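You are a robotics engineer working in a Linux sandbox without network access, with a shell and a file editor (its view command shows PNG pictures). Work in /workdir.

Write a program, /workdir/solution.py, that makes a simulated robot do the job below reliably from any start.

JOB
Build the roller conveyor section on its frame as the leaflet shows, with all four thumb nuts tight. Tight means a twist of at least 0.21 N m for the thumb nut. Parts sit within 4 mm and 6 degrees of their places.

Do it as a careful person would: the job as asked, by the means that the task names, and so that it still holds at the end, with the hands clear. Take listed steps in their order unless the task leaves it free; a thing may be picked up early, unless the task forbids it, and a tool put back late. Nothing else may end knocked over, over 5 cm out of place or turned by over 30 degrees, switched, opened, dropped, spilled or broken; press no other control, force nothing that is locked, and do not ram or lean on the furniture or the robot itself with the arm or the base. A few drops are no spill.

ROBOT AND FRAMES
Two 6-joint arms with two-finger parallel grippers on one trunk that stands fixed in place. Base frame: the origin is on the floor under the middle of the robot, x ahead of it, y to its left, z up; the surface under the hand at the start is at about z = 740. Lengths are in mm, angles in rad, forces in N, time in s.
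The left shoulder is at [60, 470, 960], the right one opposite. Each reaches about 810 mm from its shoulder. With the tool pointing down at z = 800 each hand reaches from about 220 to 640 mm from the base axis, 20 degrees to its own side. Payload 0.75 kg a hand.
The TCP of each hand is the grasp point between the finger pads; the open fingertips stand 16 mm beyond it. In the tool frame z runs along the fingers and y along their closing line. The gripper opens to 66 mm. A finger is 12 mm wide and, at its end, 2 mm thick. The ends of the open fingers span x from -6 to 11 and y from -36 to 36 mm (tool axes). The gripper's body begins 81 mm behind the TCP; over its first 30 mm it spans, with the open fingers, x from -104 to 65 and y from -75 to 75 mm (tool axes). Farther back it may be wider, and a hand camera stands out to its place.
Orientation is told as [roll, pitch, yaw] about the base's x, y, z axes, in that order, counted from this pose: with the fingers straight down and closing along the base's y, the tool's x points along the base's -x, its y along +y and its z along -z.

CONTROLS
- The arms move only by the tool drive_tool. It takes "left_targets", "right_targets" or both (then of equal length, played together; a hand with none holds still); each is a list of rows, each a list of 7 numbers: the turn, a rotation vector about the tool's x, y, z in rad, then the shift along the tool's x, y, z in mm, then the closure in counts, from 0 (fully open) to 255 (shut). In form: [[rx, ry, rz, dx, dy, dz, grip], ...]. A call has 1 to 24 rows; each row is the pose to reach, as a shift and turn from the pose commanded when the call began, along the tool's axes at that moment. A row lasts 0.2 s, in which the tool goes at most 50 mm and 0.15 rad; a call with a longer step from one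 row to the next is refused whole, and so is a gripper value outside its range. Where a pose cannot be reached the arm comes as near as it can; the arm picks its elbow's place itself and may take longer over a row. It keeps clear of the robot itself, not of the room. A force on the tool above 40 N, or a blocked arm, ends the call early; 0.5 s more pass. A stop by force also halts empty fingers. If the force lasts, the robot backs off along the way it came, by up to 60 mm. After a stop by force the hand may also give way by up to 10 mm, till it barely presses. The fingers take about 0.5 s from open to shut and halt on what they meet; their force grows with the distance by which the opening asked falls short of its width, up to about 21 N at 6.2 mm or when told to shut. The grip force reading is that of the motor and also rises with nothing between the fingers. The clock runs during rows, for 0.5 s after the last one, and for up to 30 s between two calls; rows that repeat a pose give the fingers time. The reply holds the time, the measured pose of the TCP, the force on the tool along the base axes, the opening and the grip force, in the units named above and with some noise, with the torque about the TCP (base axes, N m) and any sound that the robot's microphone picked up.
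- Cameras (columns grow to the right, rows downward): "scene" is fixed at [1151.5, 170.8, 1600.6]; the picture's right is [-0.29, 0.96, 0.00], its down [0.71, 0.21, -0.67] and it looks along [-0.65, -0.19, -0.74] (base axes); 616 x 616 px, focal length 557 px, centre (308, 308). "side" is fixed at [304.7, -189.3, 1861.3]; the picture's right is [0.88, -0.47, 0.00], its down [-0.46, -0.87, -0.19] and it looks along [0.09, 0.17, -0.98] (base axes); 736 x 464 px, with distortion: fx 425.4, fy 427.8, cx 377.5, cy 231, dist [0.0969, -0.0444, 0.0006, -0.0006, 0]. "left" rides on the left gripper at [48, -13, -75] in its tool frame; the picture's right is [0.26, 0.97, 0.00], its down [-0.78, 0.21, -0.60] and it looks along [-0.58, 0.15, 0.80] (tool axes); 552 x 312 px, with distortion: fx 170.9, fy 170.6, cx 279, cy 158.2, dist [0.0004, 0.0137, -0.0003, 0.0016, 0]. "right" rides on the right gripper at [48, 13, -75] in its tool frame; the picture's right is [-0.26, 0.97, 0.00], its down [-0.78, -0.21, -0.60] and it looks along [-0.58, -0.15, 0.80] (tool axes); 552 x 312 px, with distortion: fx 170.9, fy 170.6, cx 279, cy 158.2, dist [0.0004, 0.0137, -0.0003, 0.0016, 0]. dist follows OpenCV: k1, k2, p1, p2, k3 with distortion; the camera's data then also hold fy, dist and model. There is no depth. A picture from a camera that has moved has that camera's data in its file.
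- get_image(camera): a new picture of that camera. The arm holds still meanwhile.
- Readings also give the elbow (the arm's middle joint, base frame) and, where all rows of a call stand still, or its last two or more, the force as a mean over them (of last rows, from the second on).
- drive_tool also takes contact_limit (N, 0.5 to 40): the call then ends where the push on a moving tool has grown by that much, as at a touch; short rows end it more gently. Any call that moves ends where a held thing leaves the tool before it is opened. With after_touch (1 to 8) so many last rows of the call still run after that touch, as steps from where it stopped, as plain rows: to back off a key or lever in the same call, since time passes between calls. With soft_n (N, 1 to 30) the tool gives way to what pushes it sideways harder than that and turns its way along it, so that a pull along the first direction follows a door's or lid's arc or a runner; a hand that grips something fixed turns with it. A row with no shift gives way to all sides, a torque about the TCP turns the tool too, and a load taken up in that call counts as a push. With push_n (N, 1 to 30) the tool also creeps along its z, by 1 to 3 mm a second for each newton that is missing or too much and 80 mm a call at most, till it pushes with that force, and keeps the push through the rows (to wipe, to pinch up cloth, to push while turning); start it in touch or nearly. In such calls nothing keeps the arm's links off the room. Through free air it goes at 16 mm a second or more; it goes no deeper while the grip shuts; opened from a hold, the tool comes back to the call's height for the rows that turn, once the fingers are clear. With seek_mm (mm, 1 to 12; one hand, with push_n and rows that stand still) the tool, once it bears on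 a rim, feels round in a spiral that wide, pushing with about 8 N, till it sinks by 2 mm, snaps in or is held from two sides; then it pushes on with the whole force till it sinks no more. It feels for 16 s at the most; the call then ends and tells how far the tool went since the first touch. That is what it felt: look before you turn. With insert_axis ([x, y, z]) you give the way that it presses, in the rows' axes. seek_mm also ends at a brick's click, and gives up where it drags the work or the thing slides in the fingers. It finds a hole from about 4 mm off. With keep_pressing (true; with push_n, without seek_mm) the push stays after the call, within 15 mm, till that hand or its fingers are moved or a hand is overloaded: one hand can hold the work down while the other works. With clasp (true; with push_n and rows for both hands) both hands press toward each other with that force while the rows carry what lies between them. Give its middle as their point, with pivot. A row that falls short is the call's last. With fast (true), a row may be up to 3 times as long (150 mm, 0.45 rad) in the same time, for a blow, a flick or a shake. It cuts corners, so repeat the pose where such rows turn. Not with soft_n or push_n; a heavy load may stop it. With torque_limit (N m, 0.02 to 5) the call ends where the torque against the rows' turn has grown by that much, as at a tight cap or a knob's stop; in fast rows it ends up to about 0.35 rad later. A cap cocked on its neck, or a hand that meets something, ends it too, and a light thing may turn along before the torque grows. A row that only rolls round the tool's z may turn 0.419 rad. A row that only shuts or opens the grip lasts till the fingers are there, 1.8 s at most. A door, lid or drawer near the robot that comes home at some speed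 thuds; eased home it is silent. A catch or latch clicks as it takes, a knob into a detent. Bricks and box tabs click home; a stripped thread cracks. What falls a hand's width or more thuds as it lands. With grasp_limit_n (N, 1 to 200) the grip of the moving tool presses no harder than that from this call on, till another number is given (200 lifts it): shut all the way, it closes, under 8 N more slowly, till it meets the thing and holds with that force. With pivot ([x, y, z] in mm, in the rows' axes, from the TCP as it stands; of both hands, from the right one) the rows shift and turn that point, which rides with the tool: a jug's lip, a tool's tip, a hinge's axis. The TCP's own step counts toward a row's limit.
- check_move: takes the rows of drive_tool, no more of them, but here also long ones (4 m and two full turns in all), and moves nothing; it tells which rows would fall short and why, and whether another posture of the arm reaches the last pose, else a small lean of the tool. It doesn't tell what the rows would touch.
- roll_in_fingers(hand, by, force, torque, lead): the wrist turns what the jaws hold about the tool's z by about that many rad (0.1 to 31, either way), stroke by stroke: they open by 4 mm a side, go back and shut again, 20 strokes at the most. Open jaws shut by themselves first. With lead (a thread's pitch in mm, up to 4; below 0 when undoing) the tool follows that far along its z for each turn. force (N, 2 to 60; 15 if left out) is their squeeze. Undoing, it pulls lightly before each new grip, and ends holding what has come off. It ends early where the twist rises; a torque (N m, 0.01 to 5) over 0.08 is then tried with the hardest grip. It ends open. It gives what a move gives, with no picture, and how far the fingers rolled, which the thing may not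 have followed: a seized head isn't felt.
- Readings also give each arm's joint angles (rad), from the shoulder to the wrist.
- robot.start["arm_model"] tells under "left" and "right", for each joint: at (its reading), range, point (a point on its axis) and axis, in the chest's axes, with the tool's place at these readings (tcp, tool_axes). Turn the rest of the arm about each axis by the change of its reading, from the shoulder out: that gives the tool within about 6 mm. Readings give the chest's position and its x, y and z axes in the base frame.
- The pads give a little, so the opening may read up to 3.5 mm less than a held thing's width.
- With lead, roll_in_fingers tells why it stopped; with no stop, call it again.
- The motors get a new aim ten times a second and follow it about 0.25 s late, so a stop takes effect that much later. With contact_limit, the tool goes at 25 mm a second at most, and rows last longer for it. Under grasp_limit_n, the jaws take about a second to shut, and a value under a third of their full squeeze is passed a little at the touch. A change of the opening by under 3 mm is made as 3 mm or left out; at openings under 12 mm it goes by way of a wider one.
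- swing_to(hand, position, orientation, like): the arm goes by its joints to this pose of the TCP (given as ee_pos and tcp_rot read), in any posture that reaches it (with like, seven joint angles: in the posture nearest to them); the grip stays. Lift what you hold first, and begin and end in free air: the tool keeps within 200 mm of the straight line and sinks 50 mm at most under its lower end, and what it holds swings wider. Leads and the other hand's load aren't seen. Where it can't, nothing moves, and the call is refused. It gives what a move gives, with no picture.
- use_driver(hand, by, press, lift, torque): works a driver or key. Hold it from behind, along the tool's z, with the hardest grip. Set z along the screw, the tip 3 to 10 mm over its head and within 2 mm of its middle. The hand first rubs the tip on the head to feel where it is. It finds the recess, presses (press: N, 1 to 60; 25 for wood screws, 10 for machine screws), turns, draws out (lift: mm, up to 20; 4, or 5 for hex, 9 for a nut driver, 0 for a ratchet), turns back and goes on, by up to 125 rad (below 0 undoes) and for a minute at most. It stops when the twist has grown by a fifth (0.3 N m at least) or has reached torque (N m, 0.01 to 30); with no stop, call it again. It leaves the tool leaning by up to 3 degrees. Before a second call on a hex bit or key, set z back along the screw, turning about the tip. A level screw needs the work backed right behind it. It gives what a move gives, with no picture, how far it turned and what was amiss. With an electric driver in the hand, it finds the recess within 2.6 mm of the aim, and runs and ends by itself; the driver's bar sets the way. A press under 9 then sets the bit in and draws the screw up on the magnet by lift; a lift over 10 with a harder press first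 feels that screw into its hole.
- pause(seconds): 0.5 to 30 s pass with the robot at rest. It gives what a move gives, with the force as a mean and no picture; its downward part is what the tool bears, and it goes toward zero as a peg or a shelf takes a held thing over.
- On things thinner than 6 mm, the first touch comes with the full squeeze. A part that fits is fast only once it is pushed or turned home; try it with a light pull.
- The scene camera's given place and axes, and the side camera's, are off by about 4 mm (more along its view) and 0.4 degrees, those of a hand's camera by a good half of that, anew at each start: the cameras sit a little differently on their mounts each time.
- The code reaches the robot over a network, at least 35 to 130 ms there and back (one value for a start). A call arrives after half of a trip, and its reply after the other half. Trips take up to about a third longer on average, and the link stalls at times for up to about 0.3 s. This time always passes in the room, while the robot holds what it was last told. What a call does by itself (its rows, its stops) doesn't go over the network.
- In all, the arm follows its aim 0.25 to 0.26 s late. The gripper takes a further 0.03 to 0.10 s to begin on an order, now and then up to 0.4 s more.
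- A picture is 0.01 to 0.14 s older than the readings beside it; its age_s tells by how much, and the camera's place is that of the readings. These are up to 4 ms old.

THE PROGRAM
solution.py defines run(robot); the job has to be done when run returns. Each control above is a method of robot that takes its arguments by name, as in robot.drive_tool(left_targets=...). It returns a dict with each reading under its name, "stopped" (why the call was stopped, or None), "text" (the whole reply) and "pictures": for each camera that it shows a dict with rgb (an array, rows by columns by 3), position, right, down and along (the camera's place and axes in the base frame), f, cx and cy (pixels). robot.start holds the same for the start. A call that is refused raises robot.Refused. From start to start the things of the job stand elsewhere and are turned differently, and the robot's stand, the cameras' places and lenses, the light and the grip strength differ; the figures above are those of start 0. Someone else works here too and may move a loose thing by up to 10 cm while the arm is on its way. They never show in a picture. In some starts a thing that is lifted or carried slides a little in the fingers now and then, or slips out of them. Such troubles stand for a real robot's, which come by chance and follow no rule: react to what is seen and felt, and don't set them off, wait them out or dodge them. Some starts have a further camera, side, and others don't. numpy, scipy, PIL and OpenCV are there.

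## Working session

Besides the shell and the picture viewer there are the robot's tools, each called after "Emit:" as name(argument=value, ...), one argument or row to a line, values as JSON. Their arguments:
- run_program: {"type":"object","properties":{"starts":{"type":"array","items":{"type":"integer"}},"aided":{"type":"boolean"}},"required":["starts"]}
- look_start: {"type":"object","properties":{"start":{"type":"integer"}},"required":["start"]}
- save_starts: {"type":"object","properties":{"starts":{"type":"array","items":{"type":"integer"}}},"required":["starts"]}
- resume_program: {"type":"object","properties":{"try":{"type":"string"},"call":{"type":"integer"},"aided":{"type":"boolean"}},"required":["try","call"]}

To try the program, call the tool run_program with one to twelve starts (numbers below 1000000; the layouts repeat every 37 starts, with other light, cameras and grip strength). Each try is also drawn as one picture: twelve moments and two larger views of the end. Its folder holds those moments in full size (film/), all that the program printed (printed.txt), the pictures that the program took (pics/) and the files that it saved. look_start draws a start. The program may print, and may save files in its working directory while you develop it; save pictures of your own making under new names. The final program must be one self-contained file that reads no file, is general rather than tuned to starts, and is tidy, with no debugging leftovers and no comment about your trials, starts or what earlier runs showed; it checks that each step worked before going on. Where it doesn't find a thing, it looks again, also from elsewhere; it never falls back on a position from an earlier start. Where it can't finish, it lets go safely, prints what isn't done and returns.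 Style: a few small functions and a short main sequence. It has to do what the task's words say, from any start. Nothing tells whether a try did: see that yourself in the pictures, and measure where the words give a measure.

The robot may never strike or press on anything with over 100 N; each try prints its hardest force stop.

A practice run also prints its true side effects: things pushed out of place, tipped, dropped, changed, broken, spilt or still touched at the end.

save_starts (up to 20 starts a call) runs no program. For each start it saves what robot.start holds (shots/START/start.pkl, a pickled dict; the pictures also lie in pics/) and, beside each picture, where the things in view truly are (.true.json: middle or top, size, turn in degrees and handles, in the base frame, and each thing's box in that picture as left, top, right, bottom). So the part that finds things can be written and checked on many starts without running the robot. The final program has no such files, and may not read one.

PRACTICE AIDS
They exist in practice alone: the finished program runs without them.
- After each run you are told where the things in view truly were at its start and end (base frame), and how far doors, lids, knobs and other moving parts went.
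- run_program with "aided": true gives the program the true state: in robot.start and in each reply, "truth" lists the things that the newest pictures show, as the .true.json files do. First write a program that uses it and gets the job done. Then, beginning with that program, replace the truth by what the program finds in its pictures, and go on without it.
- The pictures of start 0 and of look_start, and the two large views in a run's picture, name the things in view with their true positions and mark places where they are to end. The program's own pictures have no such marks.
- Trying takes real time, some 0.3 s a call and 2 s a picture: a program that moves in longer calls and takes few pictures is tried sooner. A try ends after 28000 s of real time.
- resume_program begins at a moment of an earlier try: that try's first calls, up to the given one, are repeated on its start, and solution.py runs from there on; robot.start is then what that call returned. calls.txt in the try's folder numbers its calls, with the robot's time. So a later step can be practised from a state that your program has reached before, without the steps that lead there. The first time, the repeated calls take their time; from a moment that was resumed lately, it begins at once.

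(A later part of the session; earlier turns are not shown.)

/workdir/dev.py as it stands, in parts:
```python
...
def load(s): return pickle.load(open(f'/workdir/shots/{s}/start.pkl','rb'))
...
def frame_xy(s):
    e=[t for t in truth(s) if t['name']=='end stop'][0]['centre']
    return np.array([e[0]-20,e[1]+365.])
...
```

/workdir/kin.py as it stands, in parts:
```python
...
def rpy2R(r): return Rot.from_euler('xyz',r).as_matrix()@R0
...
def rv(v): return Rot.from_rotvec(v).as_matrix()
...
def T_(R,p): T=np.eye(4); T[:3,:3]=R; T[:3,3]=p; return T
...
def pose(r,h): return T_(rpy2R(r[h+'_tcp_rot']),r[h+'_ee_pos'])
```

```bash
cd /workdir; cat > trk.py <<'E'
import cv2,numpy as np
from kin import *
from scipy.spatial.transform import Rotation as Rot
def inv(T): return T_(T[:3,:3].T,-T[:3,:3].T@T[:3,3])
def ap(T,P): return P@T[:3,:3].T+T[:3,3]
def expm(x): return T_(rv(x[:3]),x[3:])
def logm(T): return np.r_[Rot.from_matrix(T[:3,:3]).as_rotvec(),T[:3,3]]
class View:
    def __init__(s,p):
        s.rgb=p['rgb']; s.img=p['rgb'].astype(np.float32)
        U,_,V=np.linalg.svd(np.array([p['right'],p['down'],p['along']]).T)
        s.T=T_(U@V,p['position']); s.f=np.array([p['f'],p.get('fy',p['f'])]); s.c=np.array([p['cx'],p['cy']])-OFF
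        s.k=np.array(p.get('dist',np.zeros(5))); s.h,s.w=s.img.shape[:2]; s.mask=np.zeros((s.h,s.w),bool)
    def pix(s,P):
        z=np.maximum(P[...,2],1e-3); x=P[...,0]/z; y=P[...,1]/z; k1,k2,p1,p2,k3=s.k
        r2=np.minimum(x*x+y*y,5); g=1+r2*(k1+r2*(k2+r2*k3))
        return np.stack([x*g+2*p1*x*y+p2*(r2+2*x*x),y*g+p1*(r2+2*y*y)+2*p2*x*y],-1)*s.f+s.c
    def ray(s,uv):
        uv=np.asarray(uv,float); d=np.concatenate([(uv-s.c)/s.f,np.ones(uv.shape[:-1]+(1,))],-1)
        for _ in range(8): d[...,:2]+=(uv-s.pix(d))/s.f*0.9
        return d
    def inside(s,uv,m=3): return (uv[...,0]>m)&(uv[...,0]<s.w-1-m)&(uv[...,1]>m)&(uv[...,1]<s.h-1-m)
    def sample(s,a,uv): 
        uv=uv.astype(np.float32); return cv2.remap(a,uv[...,0],uv[...,1],cv2.INTER_LINEAR,borderMode=cv2.BORDER_REPLICATE)
    def dark_mask(s):
        m=(cv2.GaussianBlur(s.img,(0,0),1.).max(2)<50).astype(np.uint8)
        m=cv2.morphologyEx(m,cv2.MORPH_OPEN,np.ones((5,5)))
        s.mask=cv2.dilate(m,np.ones((7,7)))>0
OFF=0.5
def seg(a,b,step=4.,n=None):
    a=np.array(a,float);b=np.array(b,float); n=n or max(1,int(round(np.linalg.norm(b-a)/step)))
    t=(np.arange(n)+.5)/n
    return np.c_[a+t[:,None]*(b-a),np.tile((b-a)/np.linalg.norm(b-a),(n,1))]
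def hidden(P,eye,boxes):
    if not len(boxes): return np.zeros(len(P),bool)
    d=eye-P; d=np.where(abs(d)<1e-9,1e-9,d); B=np.array(boxes,float)
    t0=(B[None,:,0]+.15-P[:,None])/d[:,None]; t1=(B[None,:,1]-.15-P[:,None])/d[:,None]
    lo=np.minimum(t0,t1).max(2); hi=np.maximum(t0,t1).min(2)
    return ((lo<hi)&(hi>0)&(lo<1)).any(1)
def box(x0,x1,y0,y1,z0,z1): return [[min(x0,x1),min(y0,y1),z0],[max(x0,x1),max(y0,y1),z1]]
FP=dict(H=46,L=170,Xi=72,Xw=84,Xo=105,Hf=34,Zb=4,Zc=8,c0a=163,c0b=137,c1a=23,c1b=-3,c2a=-135,c2b=-161,s0=135,sw=6.5,sx=90,sy=110,sr=4,sh=74,rib=-148,rg=4.5,rt=3,rx=65,Zs=34)
def frame_model(p,eye):
    g=type('g',(),p); E=[];B=[]
    sl=g.s0-50*np.arange(6)
    for s in(-1,1):
        E+=[seg([s*g.Xo,-g.L,g.H],[s*g.Xo,g.L,g.H],n=60),seg([s*g.Xo,-g.L,g.Hf],[s*g.Xo,g.L,g.Hf],n=40),seg([s*g.Xi,-130,g.Zb],[s*g.Xi,-10,g.Zb],n=12),seg([s*g.Xi,30,g.Zb],[s*g.Xi,130,g.Zb],n=10)]
        ys=np.r_[g.L,np.c_[sl+g.sw,sl-g.sw].ravel(),-g.L]
        for a,b in zip(ys[::2],ys[1::2]):
            E.append(seg([s*g.Xi,a-2,g.H],[s*g.Xi,max(b,-136)+2,g.H],n=7 if b>-150 else 2)); B.append(box(s*g.Xi,s*g.Xw+s,a,b,g.Zb,g.H))
        for y in ys[1:-1]: E.append(seg([s*g.Xi+s,y,g.H],[s*g.Xw-s,y,g.H],n=3))
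        for y in sl: E.append(seg([s*g.Xw,y-4,g.H],[s*g.Xw,y+4,g.H],n=2))
        for y in(-g.L,g.L):
            E+=[seg([s*g.Xi+s,y,g.H],[s*g.Xo-s,y,g.H],n=10),seg([s*g.Xi,y,g.Zb+4],[s*g.Xi,y,g.H-2],n=8),seg([s*g.Xo,y,g.Hf+1],[s*g.Xo,y,g.H-1],n=3)]
        B+=[box(s*g.Xi,s*g.Xw,-g.L,g.L,g.Zb,g.Zs),box(s*g.Xw,s*g.Xo,-g.L,g.L,g.Hf,g.H)]
        for k in(-1,1):
            a,b=g.rib+k*g.rg,g.rib+k*(g.rg+g.rt); B.append(box(s*g.rx,s*g.Xi,a,b,g.Zc,g.H))
            for y in(a,b): E.append(seg([s*g.rx+s,y,g.H],[s*g.Xi-s,y,g.H],n=2))
            E.append(seg([s*g.rx,a,g.H],[s*g.rx,b,g.H],n=1))
            c=np.array([s*g.sx,k*g.sy,0]); d=(eye-c)[:2]; d/=np.linalg.norm(d); n=np.array([-d[1],d[0],0])*g.sr
            for o in(n,-n): E.append(seg(c+o+[0,0,g.H+3],c+o+[0,0,g.sh-3],n=5))
            B.append(box(c[0]-2.8,c[0]+2.8,c[1]-2.8,c[1]+2.8,g.H,g.sh))
    for a,b in[(g.c0a,g.c0b),(g.c1a,g.c1b),(g.c2a,g.c2b)]:
        B.append(box(-g.Xi,g.Xi,a,b,g.Zb,g.Zc))
        for y in(a,b): E.append(seg([-62,y,g.Zc],[62,y,g.Zc],n=24))
    E=np.vstack(E); return E,~hidden(E[:,:3],eye,B)
def normals(v,T,E):
    P=ap(T,E[:,:3]); uv=v.pix(P); t=v.pix(P+0.5*E[:,3:6]@T[:3,:3].T)-uv; l=np.linalg.norm(t,axis=1)+1e-9; t=t/l[:,None]
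    ok=(P[:,2]>15)&v.inside(uv)&(abs(P[:,0])<2*P[:,2])&(l*P[:,2]>0.12*v.f[0])
    ok[ok]&=~v.mask[uv[ok,1].round().astype(int),uv[ok,0].round().astype(int)]
    return P,uv,np.c_[-t[:,1],t[:,0]],ok
def find_edges(v,uv,n,R):
    o=np.arange(-R-1,R+1.01,.5); t=np.c_[n[:,1],-n[:,0]]
    g=uv[:,None]+o[None,:,None]*n[:,None]
    pr=sum(v.sample(v.img,g+k*t[:,None]) for k in(-.8,0,.8))/3
    d=np.linalg.norm(pr[:,2:]-pr[:,:-2],axis=2); o=o[1:-1]
    pk=(d[:,1:-1]>=d[:,:-2])&(d[:,1:-1]>d[:,2:])
    sc=np.minimum(d[:,1:-1],40)*pk*np.exp(-.5*(o[1:-1]/(.6*R))**2)*(d[:,1:-1]>0.35*d.max(1,keepdims=True))
    i=sc.argmax(1)+1; r=np.arange(len(uv)); a,b,c=d[r,i-1],d[r,i],d[r,i+1]
    return o[i]+.25*(a-c)/np.minimum(a-2*b+c,-1e-6), np.where(sc.max(1)>0,b,0)
def jac(v,T,E,n):
    P=E[:,:3]; uv=v.pix(ap(T,P)); J=[]
    for k in range(6):
        x=np.zeros(6); x[k]=1e-4 if k<3 else 1e-2
        J.append(((v.pix(ap(T@expm(x),P))-uv)*n).sum(1)/x[k])
    return np.array(J).T
def coarse(v,T,model,amp=0.13):
    E,vis=model(inv(T)[:3,3]); P,uv,n,ok=normals(v,T,E[vis]); P=P[ok][::2]; n=n[ok][::2]
    im=cv2.GaussianBlur(v.img,(0,0),1.); gx=cv2.Sobel(im,-1,1,0)/8; gy=cv2.Sobel(im,-1,0,1)/8
    a=(gx*gx-gy*gy).sum(2); b=(2*gx*gy).sum(2); m=(gx*gx+gy*gy).sum(2)+60
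    G=cv2.GaussianBlur(np.dstack([a/m,b/m])*~v.mask[...,None],(0,0),1.5)
    c=np.c_[n[:,0]**2-n[:,1]**2,2*n[:,0]*n[:,1]]
    g=np.arange(-amp,amp+.001,.013); W=np.array(np.meshgrid(g,g,g[::2])).reshape(3,-1).T; W=W[np.linalg.norm(W,axis=1)<amp*1.05]
    piv=np.array([0,-14,88.])
    Q=np.einsum('kij,nj->kni',rv(W),P-piv)+piv; u=v.pix(Q)
    sc=((v.sample(G,u)*c).sum(2)*v.inside(u)).mean(1); R=rv(W[sc.argmax()])
    return T_(R,piv-R@piv)@T
def fit(v,T,model,Rs=(7,7,5,4,3,2.5,2,2),sig=(.1,20)):
    T0=T
    for R in Rs:
        E,vis=model(inv(T)[:3,3]); idx=np.flatnonzero(vis); P,uv,n,ok=normals(v,T,E[idx]); idx=idx[ok]; uv=uv[ok]; n=n[ok]
        if len(idx)<10: return T,dict(n=0,rms=9,frac=0)
        d,st=find_edges(v,uv,n,R); J=jac(v,T,E[idx],n); x=np.zeros(6); w0=np.clip(st/25,0,1)*(st>7)
        Pm=np.diag([sig[0]**-2]*3+[sig[1]**-2]*3); x0=logm(inv(T0)@T)
        for it in range(6):
            r=d-J@x; w=w0/(1+(r/(R/5))**2)**2/.5**2
            H=J.T@(w[:,None]*J)+Pm; x=np.linalg.solve(H,J.T@(w*d)-Pm@x0)
        T=T@expm(x)
    r=d-J@x; good=(abs(r)<.8)&(st>7)
    return T,dict(n=good.sum(),frac=good.mean(),rms=np.sqrt((r[good]**2).mean()),idx=idx[good],n2=n[good],uv=(uv+d[:,None]*n)[good],w=w0[good],H=H)
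def draw(v,T,model,k=2,im=None,col=(255,0,255)):
    if im is None: im=cv2.resize(v.rgb[:,:,::-1],None,fx=k,fy=k,interpolation=cv2.INTER_CUBIC)
    E,vis=model(inv(T)[:3,3]); P,uv,n,ok=normals(v,T,E[vis])
    for u in uv[ok]: cv2.circle(im,tuple(((u+.5)*k*16-8).astype(int)),16,col,-1,cv2.LINE_AA,4)
    return im
E
cat > cal1.py <<'E'
from trk import *; from dev import frame_xy
import pickle,time
np.set_printoptions(precision=2,suppress=True,linewidth=170)
data=[]
for s in [3,6,10,7]:
    log=pickle.load(open(f'runs/007_start{s}/log.pkl','rb')); F=T_(np.eye(3),[*frame_xy(s),740])
    for i,(n,k,r) in enumerate(log):
        if n=='get_image' and k['camera']!='scene':
            h=k['camera']; v=View(r['pictures'][h]); v.dark_mask(); m=lambda e:frame_model(FP,e)
            T=inv(v.T)@F; T1=coarse(v,T,m); T2,I=fit(v,T1,m)
            data.append(dict(s=s,h=h,v=v,T=T2,I=I,F=F,r=log[i-1][2],cmd=log[i-2][1]))
pickle.dump([{k:(x if k!='v' else None) for k,x in d.items() if k!='r'} for d in data],open('cal1.pkl','wb'))
print(np.array([d['I']['frac'] for d in data]))
cv2.imwrite('v/a.png',np.vstack([np.hstack([draw(d['v'],d['T'],m) for d in data[i:i+2]]) for i in (0,28,54)]))
E
time python3 cal1.py
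```

```text
[0.82 0.9  0.81 0.76 0.74 0.78 0.74 0.82 0.75 0.81 0.66 0.78 0.75 0.82 0.85 0.84 0.81 0.83 0.81 0.79 0.81 0.76 0.82 0.74 0.8  0.75 0.62 0.71 0.73 0.66 0.73 0.67 0.58
 0.53 0.64 0.58 0.73 0.8  0.72 0.6  0.71 0.6  0.63 0.6  0.68 0.64 0.62 0.66 0.72 0.67 0.7  0.72 0.82 0.78 0.85 0.77 0.77 0.71 0.81 0.86 0.91 0.8  0.85 0.81 0.77 0.78
 0.83 0.7  0.83 0.78 0.78 0.79 0.74 0.86 0.78 0.88 0.85 0.78 0.77 0.85 0.81 0.77 0.73 0.81 0.75 0.8  0.82 0.83 0.81 0.77 0.89 0.79 0.81 0.73 0.72 0.8  0.83 0.83 0.77
 0.79 0.72 0.71 0.81 0.81 0.73 0.79 0.82 0.73 0.82 0.84 0.84 0.78 0.78 0.76 0.79 0.79 0.8  0.75 0.8  0.82 0.69 0.76 0.81 0.72 0.77 0.72 0.79 0.83 0.76 0.79 0.75 0.86
 0.73 0.77 0.7  0.71 0.8  0.76 0.82 0.67 0.71 0.69 0.61 0.68 0.68 0.67 0.7  0.79 0.75 0.73 0.76 0.79 0.7  0.77 0.67 0.77 0.76 0.7  0.75 0.8  0.7  0.76 0.84 0.83 0.78
 0.82 0.78 0.9  0.75 0.85 0.84 0.84 0.84 0.88 0.8  0.78 0.81 0.77 0.77 0.76 0.82 0.74 0.73 0.81 0.72 0.76 0.73 0.66 0.7  0.77 0.58 0.69 0.74 0.8  0.74 0.8  0.73 0.78
 0.74 0.8  0.77 0.73 0.78 0.75 0.82 0.72 0.7  0.72]
real	0m36.266s
user	0m32.184s
sys	0m3.230s
```

View /workdir/v/a.png

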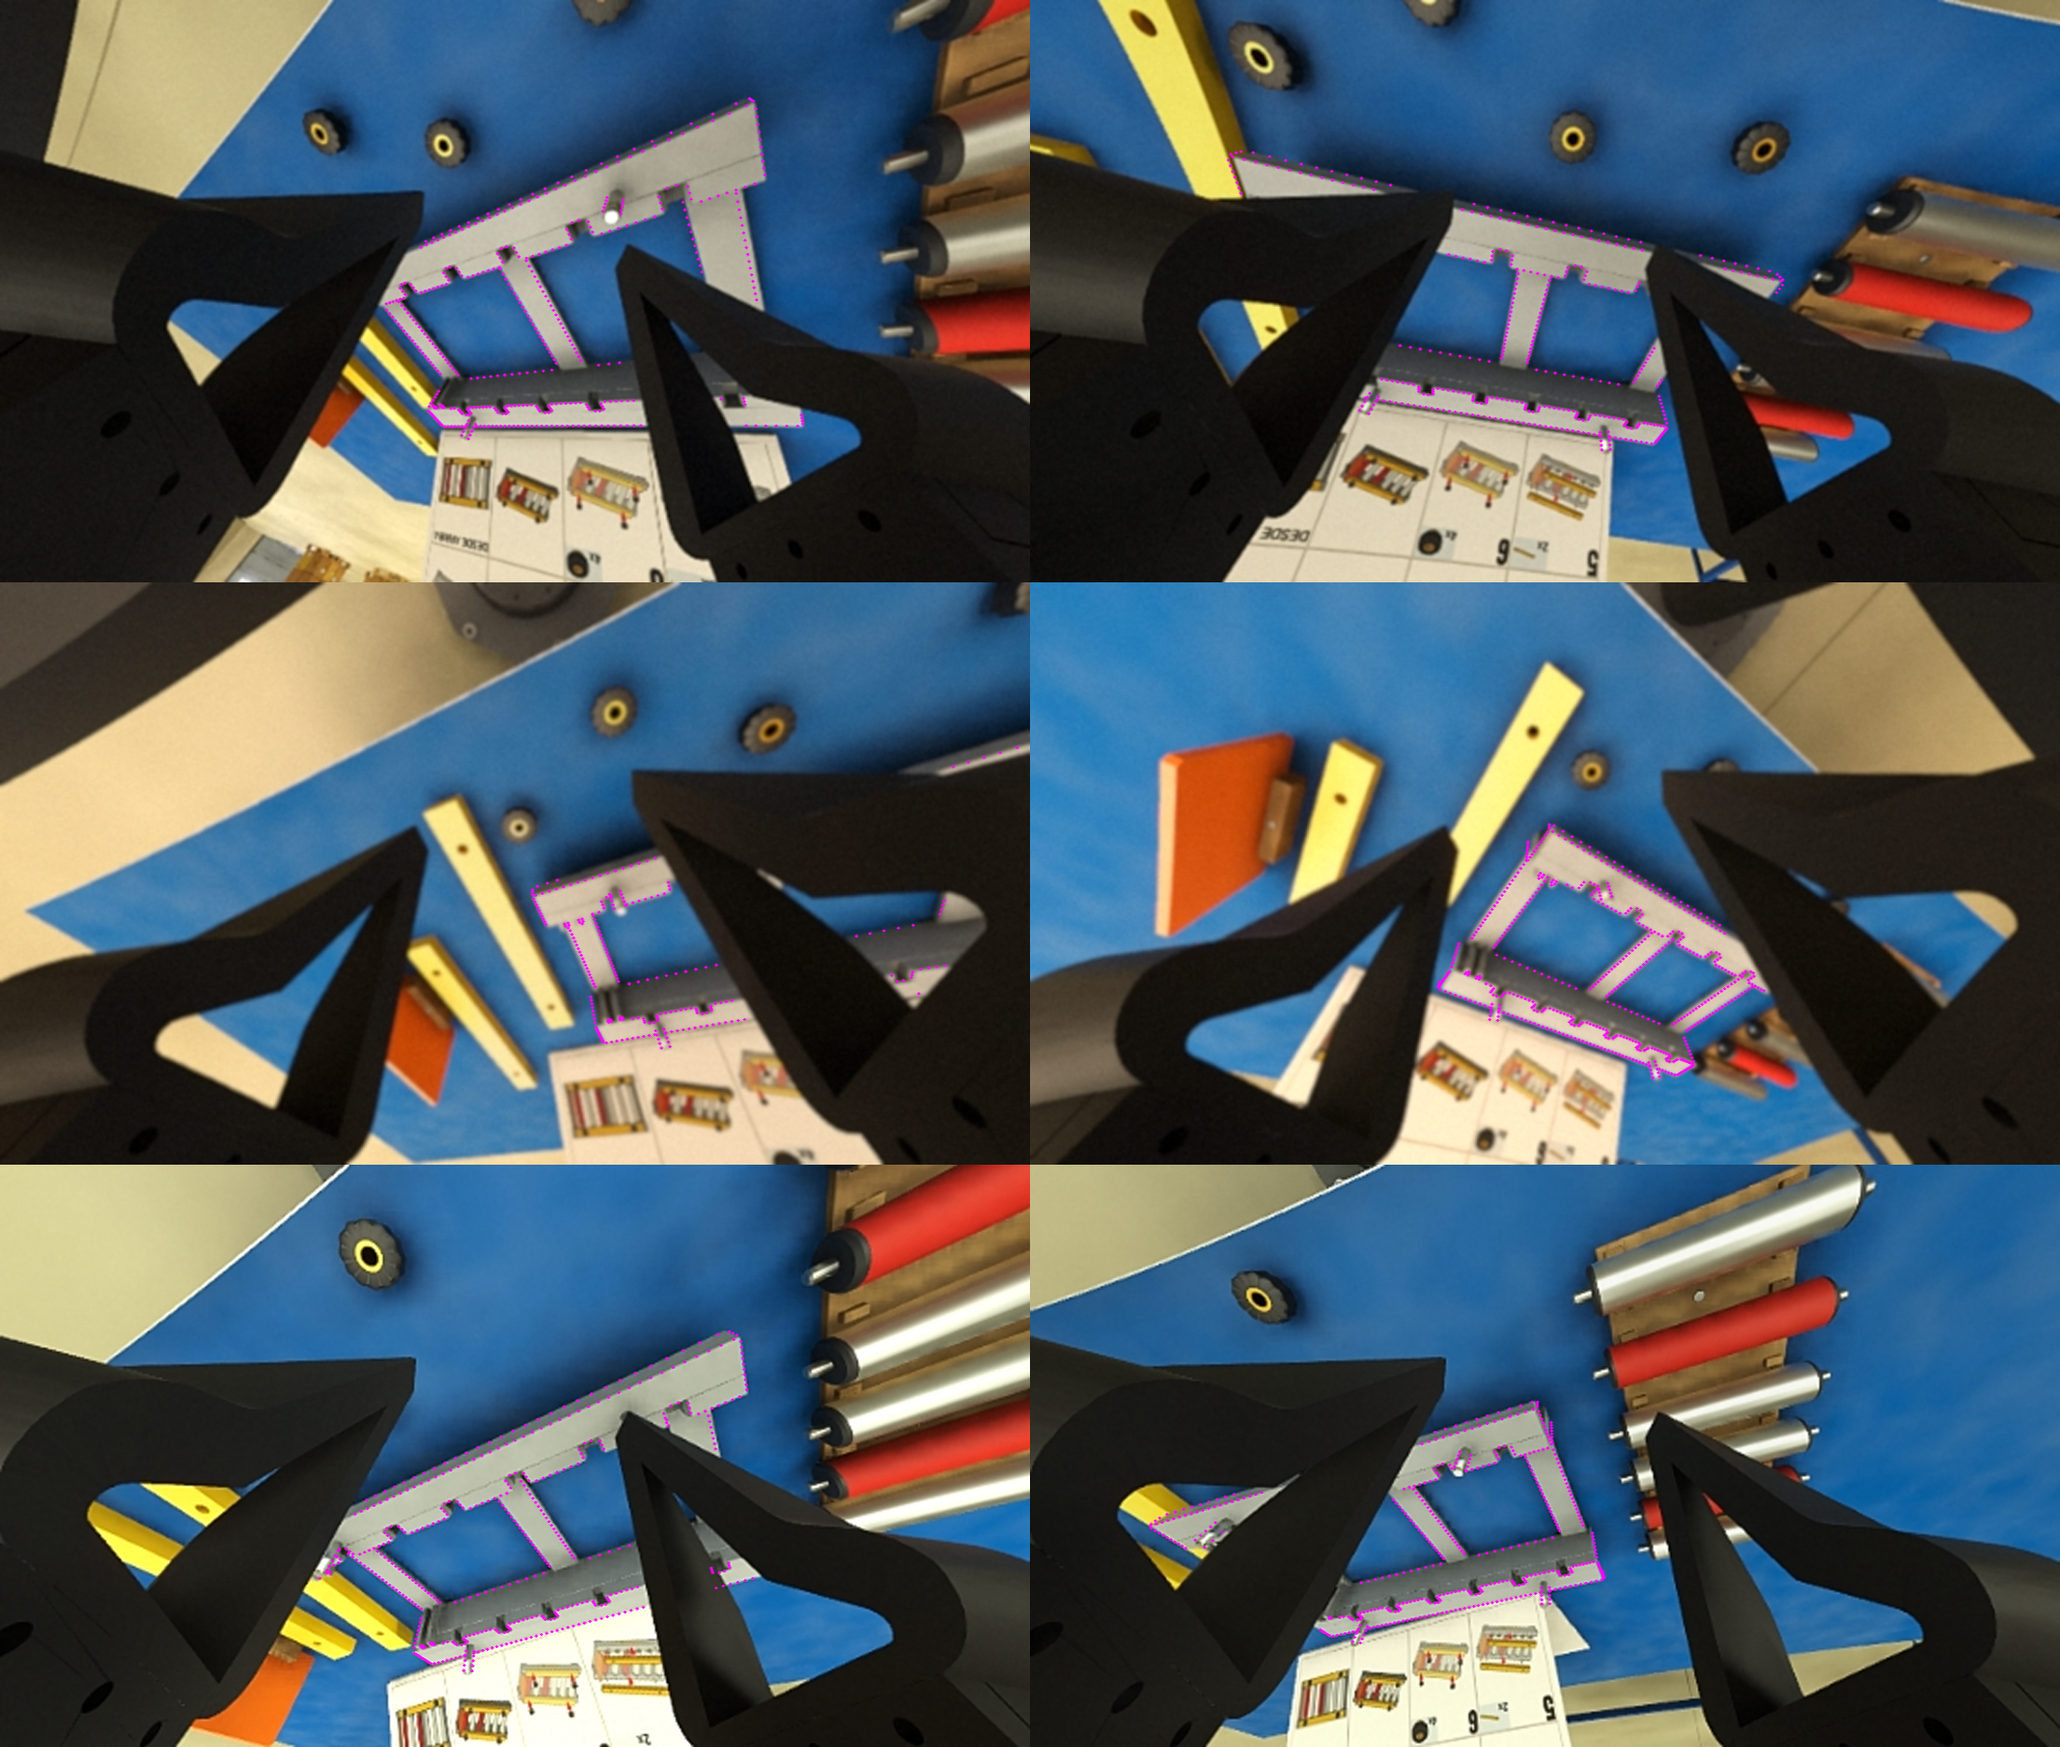

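```bash
cd /workdir; cat > cal2.py <<'E'
from trk import *; from dev import frame_xy
import pickle,time,sys
np.set_printoptions(precision=2,suppress=True,linewidth=170)
def getdata(gam=1.):
    old=pickle.load(open('cal1.pkl','rb')); data=[]
    for s in [3,6,10,7]:
        log=pickle.load(open(f'runs/007_start{s}/log.pkl','rb'))
        for i,(n,k,r) in enumerate(log):
            if n=='get_image' and k['camera']!='scene':
                d=old[len(data)]; v=View(r['pictures'][k['camera']]); v.dark_mask(); d['v']=v; d['r']=log[i-1][2]; data.append(d)
                v.img=(255*(v.img/255)**gam).astype(np.float32)
    return data
if __name__=='__main__':
  for gam in [1.,1.5,2.2]:
    data=getdata(gam)[::2]; P=dict(FP); keys=[k for k in P if k not in('L','H','sh','Zs')]
    for it in range(4):
        A=np.zeros((len(keys),)*2); b=np.zeros(len(keys)); rms=[]
        for d in data:
            v=d['v']; d['T'],I=fit(v,d['T'],lambda e:frame_model(P,e),Rs=(3,2.5)); T=d['T']; eye=inv(T)[:3,3]; rms.append((I['rms'],I['frac']))
            E=frame_model(P,eye)[0][I['idx']]; uv=v.pix(ap(T,E[:,:3])); r=((I['uv']-uv)*I['n2']).sum(1); J=jac(v,T,E,I['n2']); K=[]
            for k in keys:
                E2=frame_model({**P,k:P[k]+.01},eye)[0][I['idx']]; K.append(((v.pix(ap(T,E2[:,:3]))-uv)*I['n2']).sum(1)/.01)
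            K=np.array(K).T; w=np.sqrt(I['w']/(1+(r/.5)**2)); J=J*w[:,None]; K=K*w[:,None]; r=r*w
            Q=np.linalg.qr(J)[0]; K-=Q@(Q.T@K); r-=Q@(Q.T@r); A+=K.T@K; b+=K.T@r
        x=np.linalg.solve(A+np.eye(len(b))*.1,b)
        for k,dx in zip(keys,x): P[k]=round(float(P[k]+dx*1.2),2)
    print(gam,np.mean(rms,0).round(3).tolist(),P)
E
time python3 cal2.py
```

```text
1.0 [0.221, 0.931] {'H': 46, 'L': 170, 'Xi': 71.73, 'Xw': 83.87, 'Xo': 105.02, 'Hf': 32.6, 'Zb': 1.95, 'Zc': 4.79, 'c0a': 166.27, 'c0b': 137.74, 'c1a': 24.42, 'c1b': -4.36, 'c2a': -137.53, 'c2b': -166.3, 's0': 134.97, 'sw': 6.12, 'sx': 89.08, 'sy': 110.02, 'sr': 3.82, 'sh': 74, 'rib': -149.45, 'rg': 6.37, 'rt': 0.87, 'rx': 64.75, 'Zs': 34}
1.5 [0.195, 0.932] {'H': 46, 'L': 170, 'Xi': 71.91, 'Xw': 84.08, 'Xo': 104.92, 'Hf': 32.66, 'Zb': 2.02, 'Zc': 4.83, 'c0a': 166.15, 'c0b': 137.98, 'c1a': 24.18, 'c1b': -4.14, 'c2a': -137.94, 'c2b': -166.22, 's0': 134.98, 'sw': 6.29, 'sx': 89.11, 'sy': 110.08, 'sr': 3.85, 'sh': 74, 'rib': -149.76, 'rg': 6.49, 'rt': 0.77, 'rx': 64.72, 'Zs': 34}
2.2 [0.18, 0.907] {'H': 46, 'L': 170, 'Xi': 72.11, 'Xw': 84.31, 'Xo': 104.81, 'Hf': 32.73, 'Zb': 2.06, 'Zc': 4.9, 'c0a': 166.02, 'c0b': 138.24, 'c1a': 23.93, 'c1b': -3.88, 'c2a': -138.24, 'c2b': -166.06, 's0': 135.0, 'sw': 6.48, 'sx': 89.15, 'sy': 110.14, 'sr': 3.89, 'sh': 74, 'rib': -150.2, 'rg': 6.76, 'rt': 0.48, 'rx': 64.59, 'Zs': 34}
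real	2m36.859s
user	2m34.358s
sys	0m0.764s
```

```bash
cd /workdir; python3 - <<'E'
import re
s=open('trk.py').read()
s=re.sub(r"FP=dict\(.*\)\n","FP=dict(H=46,L=170,Xi=72,Xw=84.2,Xo=105,Hf=32.7,Zb=2,Zc=4.9,c0a=166,c0b=138,c1a=24,c1b=-4,c2a=-138,c2b=-166,s0=135,sw=6.4,sx=89,sy=110,sr=3.9,sh=74,rib=-150,rg=5.5,rt=2.5,rx=64.6,Zs=34)\n",s)
open('trk.py','w').write(s)
E
cat > cal3.py <<'E'
from cal2 import *
data=getdata(1.8); out=[]
for d in data:
    v=d['v']; d['T'],I=fit(v,d['T'],lambda e:frame_model(FP,e),Rs=(3,2.5,2)); h=d['h']
    out.append(dict(s=d['s'],h=h,C=d['F']@inv(d['T']),Cr=v.T,Tr=pose(d['r'],h),q=q6(d['r'],h),cmd=T_(rpy2R(d['cmd']['orientation']),d['cmd']['position']),H=I['H'],T=d['T'],force=d['r'][h+'_mean force']))
pickle.dump(out,open('cal3.pkl','wb'))
E
python3 cal3.py; python3 - <<'E'
from trk import *
import pickle
np.set_printoptions(precision=1,suppress=True,linewidth=170)
D=pickle.load(open('cal3.pkl','rb'))
for s in [3,6,10,7]:
  for h in SG:
    d=[x for x in D if x['s']==s and x['h']==h]; rows=[]
    for x in d:
        Tt=x['C']@inv(x['Cr'])@x['Tr']; A=Rz(SG[h]*x['q'][0])
        rows.append(np.r_[A.T@(Tt[:3,3]-x['Tr'][:3,3]),np.degrees(A.T@Rot.from_matrix(Tt[:3,:3]@x['Tr'][:3,:3].T).as_rotvec()),np.degrees(x['q'])])
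    rows=np.array(rows); print(s,h,'mean',rows[:,:6].mean(0),'sd',rows[:,:6].std(0))
    if s==3 and h=='left': print(rows)
E
```

```text
3 left mean [ 1.2 -4.9  1.9 -1.9 -2.1  3.6] sd [1.  1.7 1.3 0.5 0.3 0.4]
[[  1.9  -2.2   3.6  -1.5  -1.5   4.3  37.   25.6  90.7  18.2  63.4 -18.9]
 [  2.3  -5.4   1.7  -1.9  -2.3   3.4  53.3  35.2  69.8  -0.1  76.   47.9]
 [  0.7  -7.4   1.1  -1.8  -2.3   3.5  46.2  15.8  95.9  -4.7  70.5 -30.7]
 [  2.2  -4.4   1.6  -1.9  -2.3   3.2  55.9  48.9  49.5   0.1  82.6  82.2]
 [  2.1  -8.3  -1.6  -1.6  -2.7   3.3  58.1  21.   96.6 -14.8  72.8  50.5]
 [  1.8  -6.1   1.9  -2.   -2.2   3.2  51.1  28.5  70.6  -0.1  81.9  17. ]
 [  1.3  -4.4   1.5  -1.9  -2.3   3.4  39.7  44.9  55.3  -0.2  81.2  14.4]
 [  0.9  -6.5   0.8  -1.9  -2.4   3.2  45.2  36.3  67.8  -6.2  79.  -16.4]
 [ -0.3  -2.9   3.2  -1.4  -1.8   4.4  29.7  13.3 113.4   8.6  50.9 -65.9]
 [  0.5  -4.3   1.9  -2.   -2.2   3.3  31.3  30.2  70.6   0.1  80.1 -13. ]
 [  3.3  -0.7   4.6  -3.8  -1.3   3.1  52.2  20.8  86.8   0.1  74.7  11.2]
 [  1.9  -4.7   1.5  -1.7  -2.3   3.8  45.7  25.6  90.6   0.   64.1  49.9]
 [  0.8  -5.9   1.1  -1.6  -2.2   4.1  37.4   1.1 125.   -0.1  55.4 -10.3]
 [ -0.   -6.2   3.3  -2.8  -2.5   3.3  55.5   6.2 112.1 -12.5  44.1  46.3]
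 [ -0.4  -6.5   1.3  -1.6  -2.2   3.9  34.5  -1.4 121.1  -0.4  61.7 -38.5]
 [  0.2  -2.9   3.2  -2.6  -2.5   2.7  45.6  52.3  38.5  -7.4  77.8  99.6]
 [  2.   -4.2   2.2  -1.8  -2.1   3.5  42.6  41.9  63.9   0.1  76.9  35.4]
 [  2.1  -3.2   4.2  -2.   -1.7   3.8  46.1  34.3  69.1  12.6  72.6  38. ]
 [  1.3  -6.6  -0.3  -0.9  -1.9   3.9  36.9  18.3  98.7   4.8  83.5 -40.2]
 [  1.9  -5.3   1.1  -1.9  -2.3   3.6  47.5  19.4  89.8  -0.1  72.   55.7]
 [  0.6  -5.9   1.7  -1.9  -2.2   3.5  42.4  24.6  82.2  -0.1  74.2 -19.8]
 [  1.4  -6.3   1.8  -1.9  -2.1   3.4  47.   28.8  73.2   0.   79.  -10.2]
 [  1.2  -5.9   1.7  -1.9  -2.1   3.3  43.8  31.   68.9   0.   81.1 -13.3]
 [ -0.9  -5.5   1.1  -2.1  -2.5   3.6  31.   13.9 107.5 -11.4  54.5 -21.9]
 [  1.   -3.    2.3  -1.7  -1.8   3.7  25.2  29.1  72.1  10.   85.7 -13.5]
 [  1.5  -3.5   1.8  -1.3  -1.6   4.1  22.1   4.8 110.6  12.3  74.2 -25. ]]
3 right mean [-2.2 -6.  -0.5  2.1  1.3 -2.3] sd [1.9 1.3 1.  0.2 0.2 0.5]
6 left mean [ 0.9  2.2 -3.8  0.2  0.7 -2.3] sd [0.5 1.2 0.3 0.2 0.2 0.1]
6 right mean [ 3.1  5.5 -2.   1.2 -2.3  1.1] sd [0.6 1.  0.9 0.2 0.3 0.4]
10 left mean [ 1.6  1.6 -1.8 -2.9 -0.2  1.1] sd [3.7 2.8 0.8 0.2 0.1 0.5]
10 right mean [-1.3 -1.5 -0.   2.1 -0.1 -1.7] sd [1.5 1.6 0.6 0.3 0.2 0.3]
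7 left mean [-1.7  5.  -3.  -2.1  1.5 -0.5] sd [1.8 1.2 1.  0.3 0.2 0.4]
7 right mean [ 0.1  1.  -1.3 -0.6 -0.1 -0.1] sd [0.7 0.5 0.6 0.2 0.1 0.2]
```

```bash
cd /workdir; cat > cal4.py <<'E'
from trk import *
import pickle
from scipy.optimize import least_squares
np.set_printoptions(precision=2,suppress=True,linewidth=190)
D=pickle.load(open('cal3.pkl','rb'))
def grav(q):
    r1=59.55*np.cos(q[1])+300*np.sin(q[1]); s23=np.sin(q[1]+q[2]); R=Ry(q[1]+q[2])@Rz(q[3])@Ry(q[4]); zx=R[0,2]
    t5=-(Ry(q[1]+q[2])@Rz(q[3]))[:,1]@np.cross(R[:,2],[0,0,1.])
    t3=(1.3*300*s23+.7*100*zx)/400; t2=(2.2*r1+400*t3)/1000
    return np.array([t2,t3,t5])
def pred(x,p,h):
    q=ik(h,x['Tr']); 
    if q is None: q=x['q']
    g=grav(q); dq=p[:6].copy(); dq[[1,2,4]]+=p[12:15]*g
    qc=ik(h,x['cmd']); dq+=p[21:27]*np.tanh((qc-q)/.004)
    T=fk(h,q+dq)@inv(fk(h,q))@x['Tr']; S=T_(np.eye(3),[60,-470*SG[h],960])
    return S@expm(p[15:21])@inv(S)@T@expm(p[6:12])@inv(x['Tr'])@x['Cr']
def res(p,d,h):
    out=[]
    for x in d:
        e=logm(inv(x['T'])@inv(pred(x,p,h))@x['C']@x['T']); out.append(x['L']@e)
    return np.concatenate(out)
for x in D: x['L']=np.linalg.cholesky(np.linalg.inv(np.linalg.inv(x['H'])+np.diag([.001**2]*3+[.2**2]*3))).T
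sc=np.r_[[.05]*6,[.05]*3,[5]*3,[.02]*3,[.02]*3,[5]*3,[.003]*6]
sets={'joint+mount':list(range(12)),'mount':list(range(6,12)),'j+m+g':list(range(15)),'j+m+base':list(range(12))+list(range(15,21)),'j+m+g+bl':list(range(15))+list(range(21,27))}
for name,ix in sets.items():
  print(name)
  for s in [3,6,10,7]:
    for h in SG:
        d=[x for x in D if x['s']==s and x['h']==h]
        def full(z): p=np.zeros(27); p[ix]=z*sc[ix]; return p
        r=least_squares(lambda z:np.r_[res(full(z),d,h),z],np.zeros(len(ix)),loss='soft_l1',max_nfev=12); p=full(r.x)
        e=np.array([logm(inv(pred(x,p,h)@inv(x['Cr'])@x['Tr'])@x['C']@inv(x['Cr'])@x['Tr']) for x in d])
        pp=p*np.where(sc<1,57.3,1)
        print(s,h[0],'cost %.0f'%r.cost,'med deg %.2f mm %.2f'%(np.median(np.linalg.norm(e[:,:3],axis=1))*57.3,np.median(np.linalg.norm(e[:,3:],axis=1))),pp[ix] if name in('joint+mount','j+m+g+bl') else '')
E
time python3 cal4.py
```

```text
joint+mount
3 l cost 334 med deg 0.34 mm 1.87 [-0.22 -0.53  0.6   1.99 -1.68  1.33  0.12 -0.49 -1.33  1.41 -0.49 -0.51]
3 r cost 113 med deg 0.13 mm 1.02 [-1.16 -0.   -0.05  2.22  1.41  0.38 -0.    0.02  0.38 -3.22 -2.9   0.22]
6 l cost 78 med deg 0.09 mm 0.62 [-0.12  0.17  0.09 -0.21  0.14 -1.17  0.05  0.4   1.17 -2.36  0.66  1.82]
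6 r cost 229 med deg 0.22 mm 1.60 [ 0.07 -0.35  0.52  1.35 -2.18 -0.67 -0.05 -0.22 -0.67  2.13 -0.27  2.22]
10 l cost 224 med deg 0.25 mm 1.22 [-1.16  0.3  -0.21  3.21  0.26 -0.59 -0.13 -0.33  0.6  -2.86  3.71  0.33]
10 r cost 136 med deg 0.13 mm 0.72 [-0.74 -0.26  0.4   2.07 -0.06  0.23 -0.15 -0.2   0.24  0.33 -2.57  0.22]
7 l cost 148 med deg 0.17 mm 1.19 [-1.15  0.04  0.04  2.01  0.99 -1.07  0.24  0.56  1.07 -1.63  2.55  2.43]
7 r cost 67 med deg 0.10 mm 0.48 [ 0.44 -0.06  0.04 -0.66 -0.07  0.34 -0.04  0.11  0.34 -0.18 -0.81  1.61]
mount
3 l cost 1799 med deg 1.43 mm 2.85 
3 r cost 1408 med deg 1.14 mm 3.49 
6 l cost 297 med deg 0.24 mm 1.11 
6 r cost 2218 med deg 1.46 mm 4.07 
10 l cost 1720 med deg 1.33 mm 2.15 
10 r cost 1112 med deg 0.96 mm 2.28 
7 l cost 1443 med deg 1.10 mm 2.39 
7 r cost 420 med deg 0.45 mm 1.49 
j+m+g
3 l cost 243 med deg 0.18 mm 1.58 
3 r cost 84 med deg 0.12 mm 0.79 
6 l cost 61 med deg 0.08 mm 0.60 
6 r cost 199 med deg 0.24 mm 1.55 
10 l cost 212 med deg 0.30 mm 1.20 
10 r cost 132 med deg 0.13 mm 0.68 
7 l cost 153 med deg 0.13 mm 1.25 
7 r cost 65 med deg 0.09 mm 0.49 
j+m+base
3 l cost 152 med deg 0.15 mm 0.67 
3 r cost 38 med deg 0.10 mm 0.37 
6 l cost 18 med deg 0.05 mm 0.23 
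6 r cost 90 med deg 0.13 mm 0.71 
10 l cost 144 med deg 0.16 mm 0.53 
10 r cost 105 med deg 0.08 mm 0.35 
7 l cost 115 med deg 0.16 mm 1.18 
7 r cost 22 med deg 0.05 mm 0.32 
j+m+g+bl
3 l cost 220 med deg 0.20 mm 1.35 [-0.26 -1.47  1.72  2.04 -2.79  1.31  0.03 -0.04 -1.29  0.17 -1.1  -2.2   0.59  0.03  0.26  0.01  0.02  0.01 -0.07  0.03  0.06]
3 r cost 81 med deg 0.12 mm 0.78 [-1.12  0.06  0.08  2.18  1.57  0.4  -0.05 -0.06  0.4  -3.16 -3.37  1.11 -0.02 -0.32  0.26 -0.01 -0.01  0.   -0.01  0.03 -0.01]
6 l cost 58 med deg 0.09 mm 0.60 [-0.12  0.56 -0.06 -0.22  0.16 -1.17  0.07  0.33  1.17 -1.92  0.67  1.17 -0.26  0.02  0.07 -0.01  0.01 -0.    0.04 -0.01 -0.01]
6 r cost 199 med deg 0.23 mm 1.57 [ 0.05 -0.65  0.59  1.31 -2.34 -0.67 -0.09 -0.17 -0.68  2.06  0.02  1.54  0.31  0.14 -0.03  0.02  0.02 -0.02  0.    0.03  0.  ]
10 l cost 96 med deg 0.15 mm 0.73 [-1.11  0.06  0.16  3.11 -0.06 -0.56  0.03 -0.23  0.55 -4.07  4.16  0.83 -0.12  0.04 -0.06  0.   -0.01 -0.01  0.    0.01  0.01]
10 r cost 128 med deg 0.11 mm 0.66 [-0.76 -0.28  0.38  2.09 -0.14  0.22 -0.14 -0.17  0.23  0.36 -2.5   0.15 -0.01  0.1   0.04 -0.01  0.   -0.01  0.01  0.01  0.  ]
7 l cost 142 med deg 0.15 mm 1.21 [-1.11  0.68 -0.29  2.1   1.23 -1.06  0.11  0.43  1.07 -0.91  2.59  2.82 -0.52  0.02  0.43  0.    0.02 -0.01  0.01  0.02 -0.04]
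7 r cost 58 med deg 0.10 mm 0.43 [ 0.43 -0.23  0.44 -0.66 -0.03  0.34 -0.05  0.11  0.34 -0.29 -0.86  1.99  0.12 -0.41  0.25  0.   -0.01 -0.   -0.06  0.04  0.02]
real	0m49.858s
user	0m49.180s
sys	0m0.058s
```

```bash
cd /workdir; python3 - <<'E'
s=open('cal4.py').read()
s=s[:s.index('sets=')]+'''
sc[9:12]=3; sc[6:9]=.005
if __name__=='__main__':
 import cal2
 data=cal2.getdata()
 for name,ix in {'j+m+g+bt':list(range(15))+[18,19,20],'all':list(range(21))}.items():
  print(name)
  for s in [3,6,10,7]:
    for h in SG:
        d=[x for x in D if x['s']==s and x['h']==h]
        def full(z): p=np.zeros(27); p[ix]=z*sc[ix]; return p
        r=least_squares(lambda z:np.r_[res(full(z),d,h),z],np.zeros(len(ix)),loss='cauchy',max_nfev=15); p=full(r.x)
        e=np.array([logm(inv(pred(x,p,h)@inv(x['Cr'])@x['Tr'])@x['C']@inv(x['Cr'])@x['Tr']) for x in d])
        pp=p*np.where(sc<1,57.3,1)
        v=[x['v'] for x in data if x['s']==s and x['h']==h]
        M=inv(d[0]['Tr'])@d[0]['Cr']; M=expm(p[6:12])@M
        print(s,h[0],'cost %.0f'%r.cost,'%.2f %.2f'%(np.median(np.linalg.norm(e[:,:3],axis=1))*57.3,np.median(np.linalg.norm(e[:,3:],axis=1))),pp[ix],'mount',M[:3,3])
        if name=='all':
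            med=np.median([x.rgb for x in v],0).astype(np.uint8); sd=np.std([x.rgb.astype(float) for x in v],0).max(2)
            pickle.dump((med,sd,M,v[0]),open(f'v/fing_{s}_{h}.pkl','wb'))
'''
open('cal4.py','w').write(s)
E
python3 cal4.py; python3 - <<'E'
from trk import *
import pickle
ims=[]
for h in SG:
  row=[]
  for s in [3,6,10,7]:
    med,sd,M,v=pickle.load(open(f'v/fing_{s}_{h}.pkl','rb'))
    im=cv2.resize(med[:,:,::-1],None,fx=3,fy=3,interpolation=cv2.INTER_CUBIC)
    for y in(-33,33):
        for x in(-6,6):
            u=(v.pix(ap(inv(M),np.array([x,y,16.])))+.5)*3-.5; cv2.circle(im,tuple(u.round().astype(int)),2,(0,255,0),-1)
    row.append(im[240:520,570:1080])
  ims.append(np.hstack(row))
cv2.imwrite('v/a.png',np.vstack(ims))
E
```

```text
j+m+g+bt
3 l cost 31 0.06 0.37 [-0.64 -0.06  0.07  1.96 -2.28  2.26  0.03  0.05 -0.02 -0.97 -1.11 -1.99 -0.04  0.08  0.19 -7.58  2.26 -0.42] mount [ 46.4  -13.91 -77.23]
3 r cost 28 0.10 0.42 [-0.74  0.05 -0.16  2.22  1.57  1.13 -0.04 -0.05  0.01 -2.85 -2.38  0.49 -0.06 -0.03 -0.07  3.63 -2.63 -0.99] mount [ 44.52  10.98 -73.78]
6 l cost 28 0.09 0.35 [ 0.16 -0.06  0.34 -0.2   0.32 -2.07  0.07  0.25  0.01 -1.48 -0.05  1.4   0.   -0.07  0.01  3.66  0.54 -1.55] mount [ 45.99 -12.44 -74.45]
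6 r cost 34 0.07 0.45 [-0.35 -0.02  0.01  1.29 -2.18 -1.71 -0.02  0.05 -0.02 -0.45 -0.77  1.3   0.08 -0.22  0.04 -7.42 -1.03 -1.17] mount [ 48.11  11.66 -73.04]
10 l cost 21 0.06 0.26 [-0.95 -0.33  0.15  3.12  0.02 -0.97  0.04 -0.02  0.01 -5.01  3.65  0.65  0.09 -0.07 -0.12 -0.35  2.47 -2.75] mount [ 43.58  -8.98 -73.93]
10 r cost 73 0.17 0.76 [-0.68 -0.26  0.25  2.23 -0.13  0.61 -0.03 -0.07  0.01 -0.09 -2.07  0.31 -0.03  0.09  0.06  0.37 -1.75 -0.66] mount [ 47.1   10.59 -73.77]
7 l cost 58 0.14 0.83 [-0.84  0.58  0.04  2.03  1.24 -1.84  0.07  0.09  0.02 -0.08  1.7   0.59 -0.41 -0.04 -0.11  3.84  0.56 -0.76] mount [ 47.63 -11.23 -75.05]
7 r cost 34 0.09 0.41 [ 0.27 -0.01  0.07 -0.67  0.06  0.52 -0.04  0.16  0.01 -0.63 -1.2   0.43  0.02 -0.33  0.11 -2.13  0.52 -2.03] mount [ 47.07  10.54 -73.66]
all
3 l cost 45 0.07 0.49 [-0.49 -0.63  0.52  1.99 -2.34  2.31  0.04  0.01 -0.02 -0.6  -1.11 -1.03  0.14  0.04  0.11  0.1   0.04  0.08 -5.7   1.48 -0.06] mount [ 46.82 -13.9  -76.25]
3 r cost 22 0.08 0.30 [-0.57  0.23 -0.21  2.18  1.59  1.21 -0.02 -0.01  0.01 -2.81 -2.03  1.   -0.01  0.04 -0.01  0.27 -0.17 -0.09  4.4  -3.32 -1.36] mount [ 44.5   11.35 -73.3 ]
6 l cost 16 0.05 0.23 [ 0.07 -0.08  0.33 -0.12  0.34 -2.17  0.17  0.27  0.01 -1.57  0.28  1.08  0.   -0.05 -0.1   0.13 -0.17 -0.01  2.97 -0.11 -2.25] mount [ 45.87 -11.97 -74.82]
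6 r cost 57 0.11 0.77 [ 0.01 -0.38  0.19  1.33 -2.36 -1.37 -0.02 -0.03 -0.01  0.24  0.09  0.49  0.22  0.09 -0.02 -0.07 -0.01  0.   -3.19 -2.04 -1.25] mount [ 48.91  12.52 -73.78]
10 l cost 79 0.08 1.27 [-0.94 -0.05 -0.18  3.01  0.05 -1.05 -0.06 -0.06  0.01 -2.28  2.75  0.89 -0.03  0.06 -0.37 -0.13  0.19  0.15  0.77  1.04 -1.67] mount [ 46.36 -10.02 -73.64]
10 r cost 43 0.04 0.35 [-0.52 -0.18  0.18  2.04  0.2   0.6  -0.04 -0.07  0.01 -0.64 -2.29  0.02  0.04 -0.26  0.07  0.16  0.09 -0.08  0.17 -3.   -2.51] mount [ 46.56  10.36 -74.06]
7 l cost 23 0.06 0.35 [-0.52 -0.58  0.31  1.97  1.19 -1.58  0.05  0.27  0.02 -0.22  1.22  1.87 -0.05  0.23 -0.16 -0.01  0.35  0.08  7.12  1.68 -1.77] mount [ 47.25 -11.74 -73.91]
7 r cost 17 0.05 0.33 [ 0.24 -0.44 -0.07 -0.79  0.05  0.54  0.04  0.09  0.01 -0.54 -1.19  0.69  0.05 -0.04  0.03 -0.07  0.41  0.04 -1.73  0.95 -1.66] mount [ 47.25  10.65 -73.33]
```

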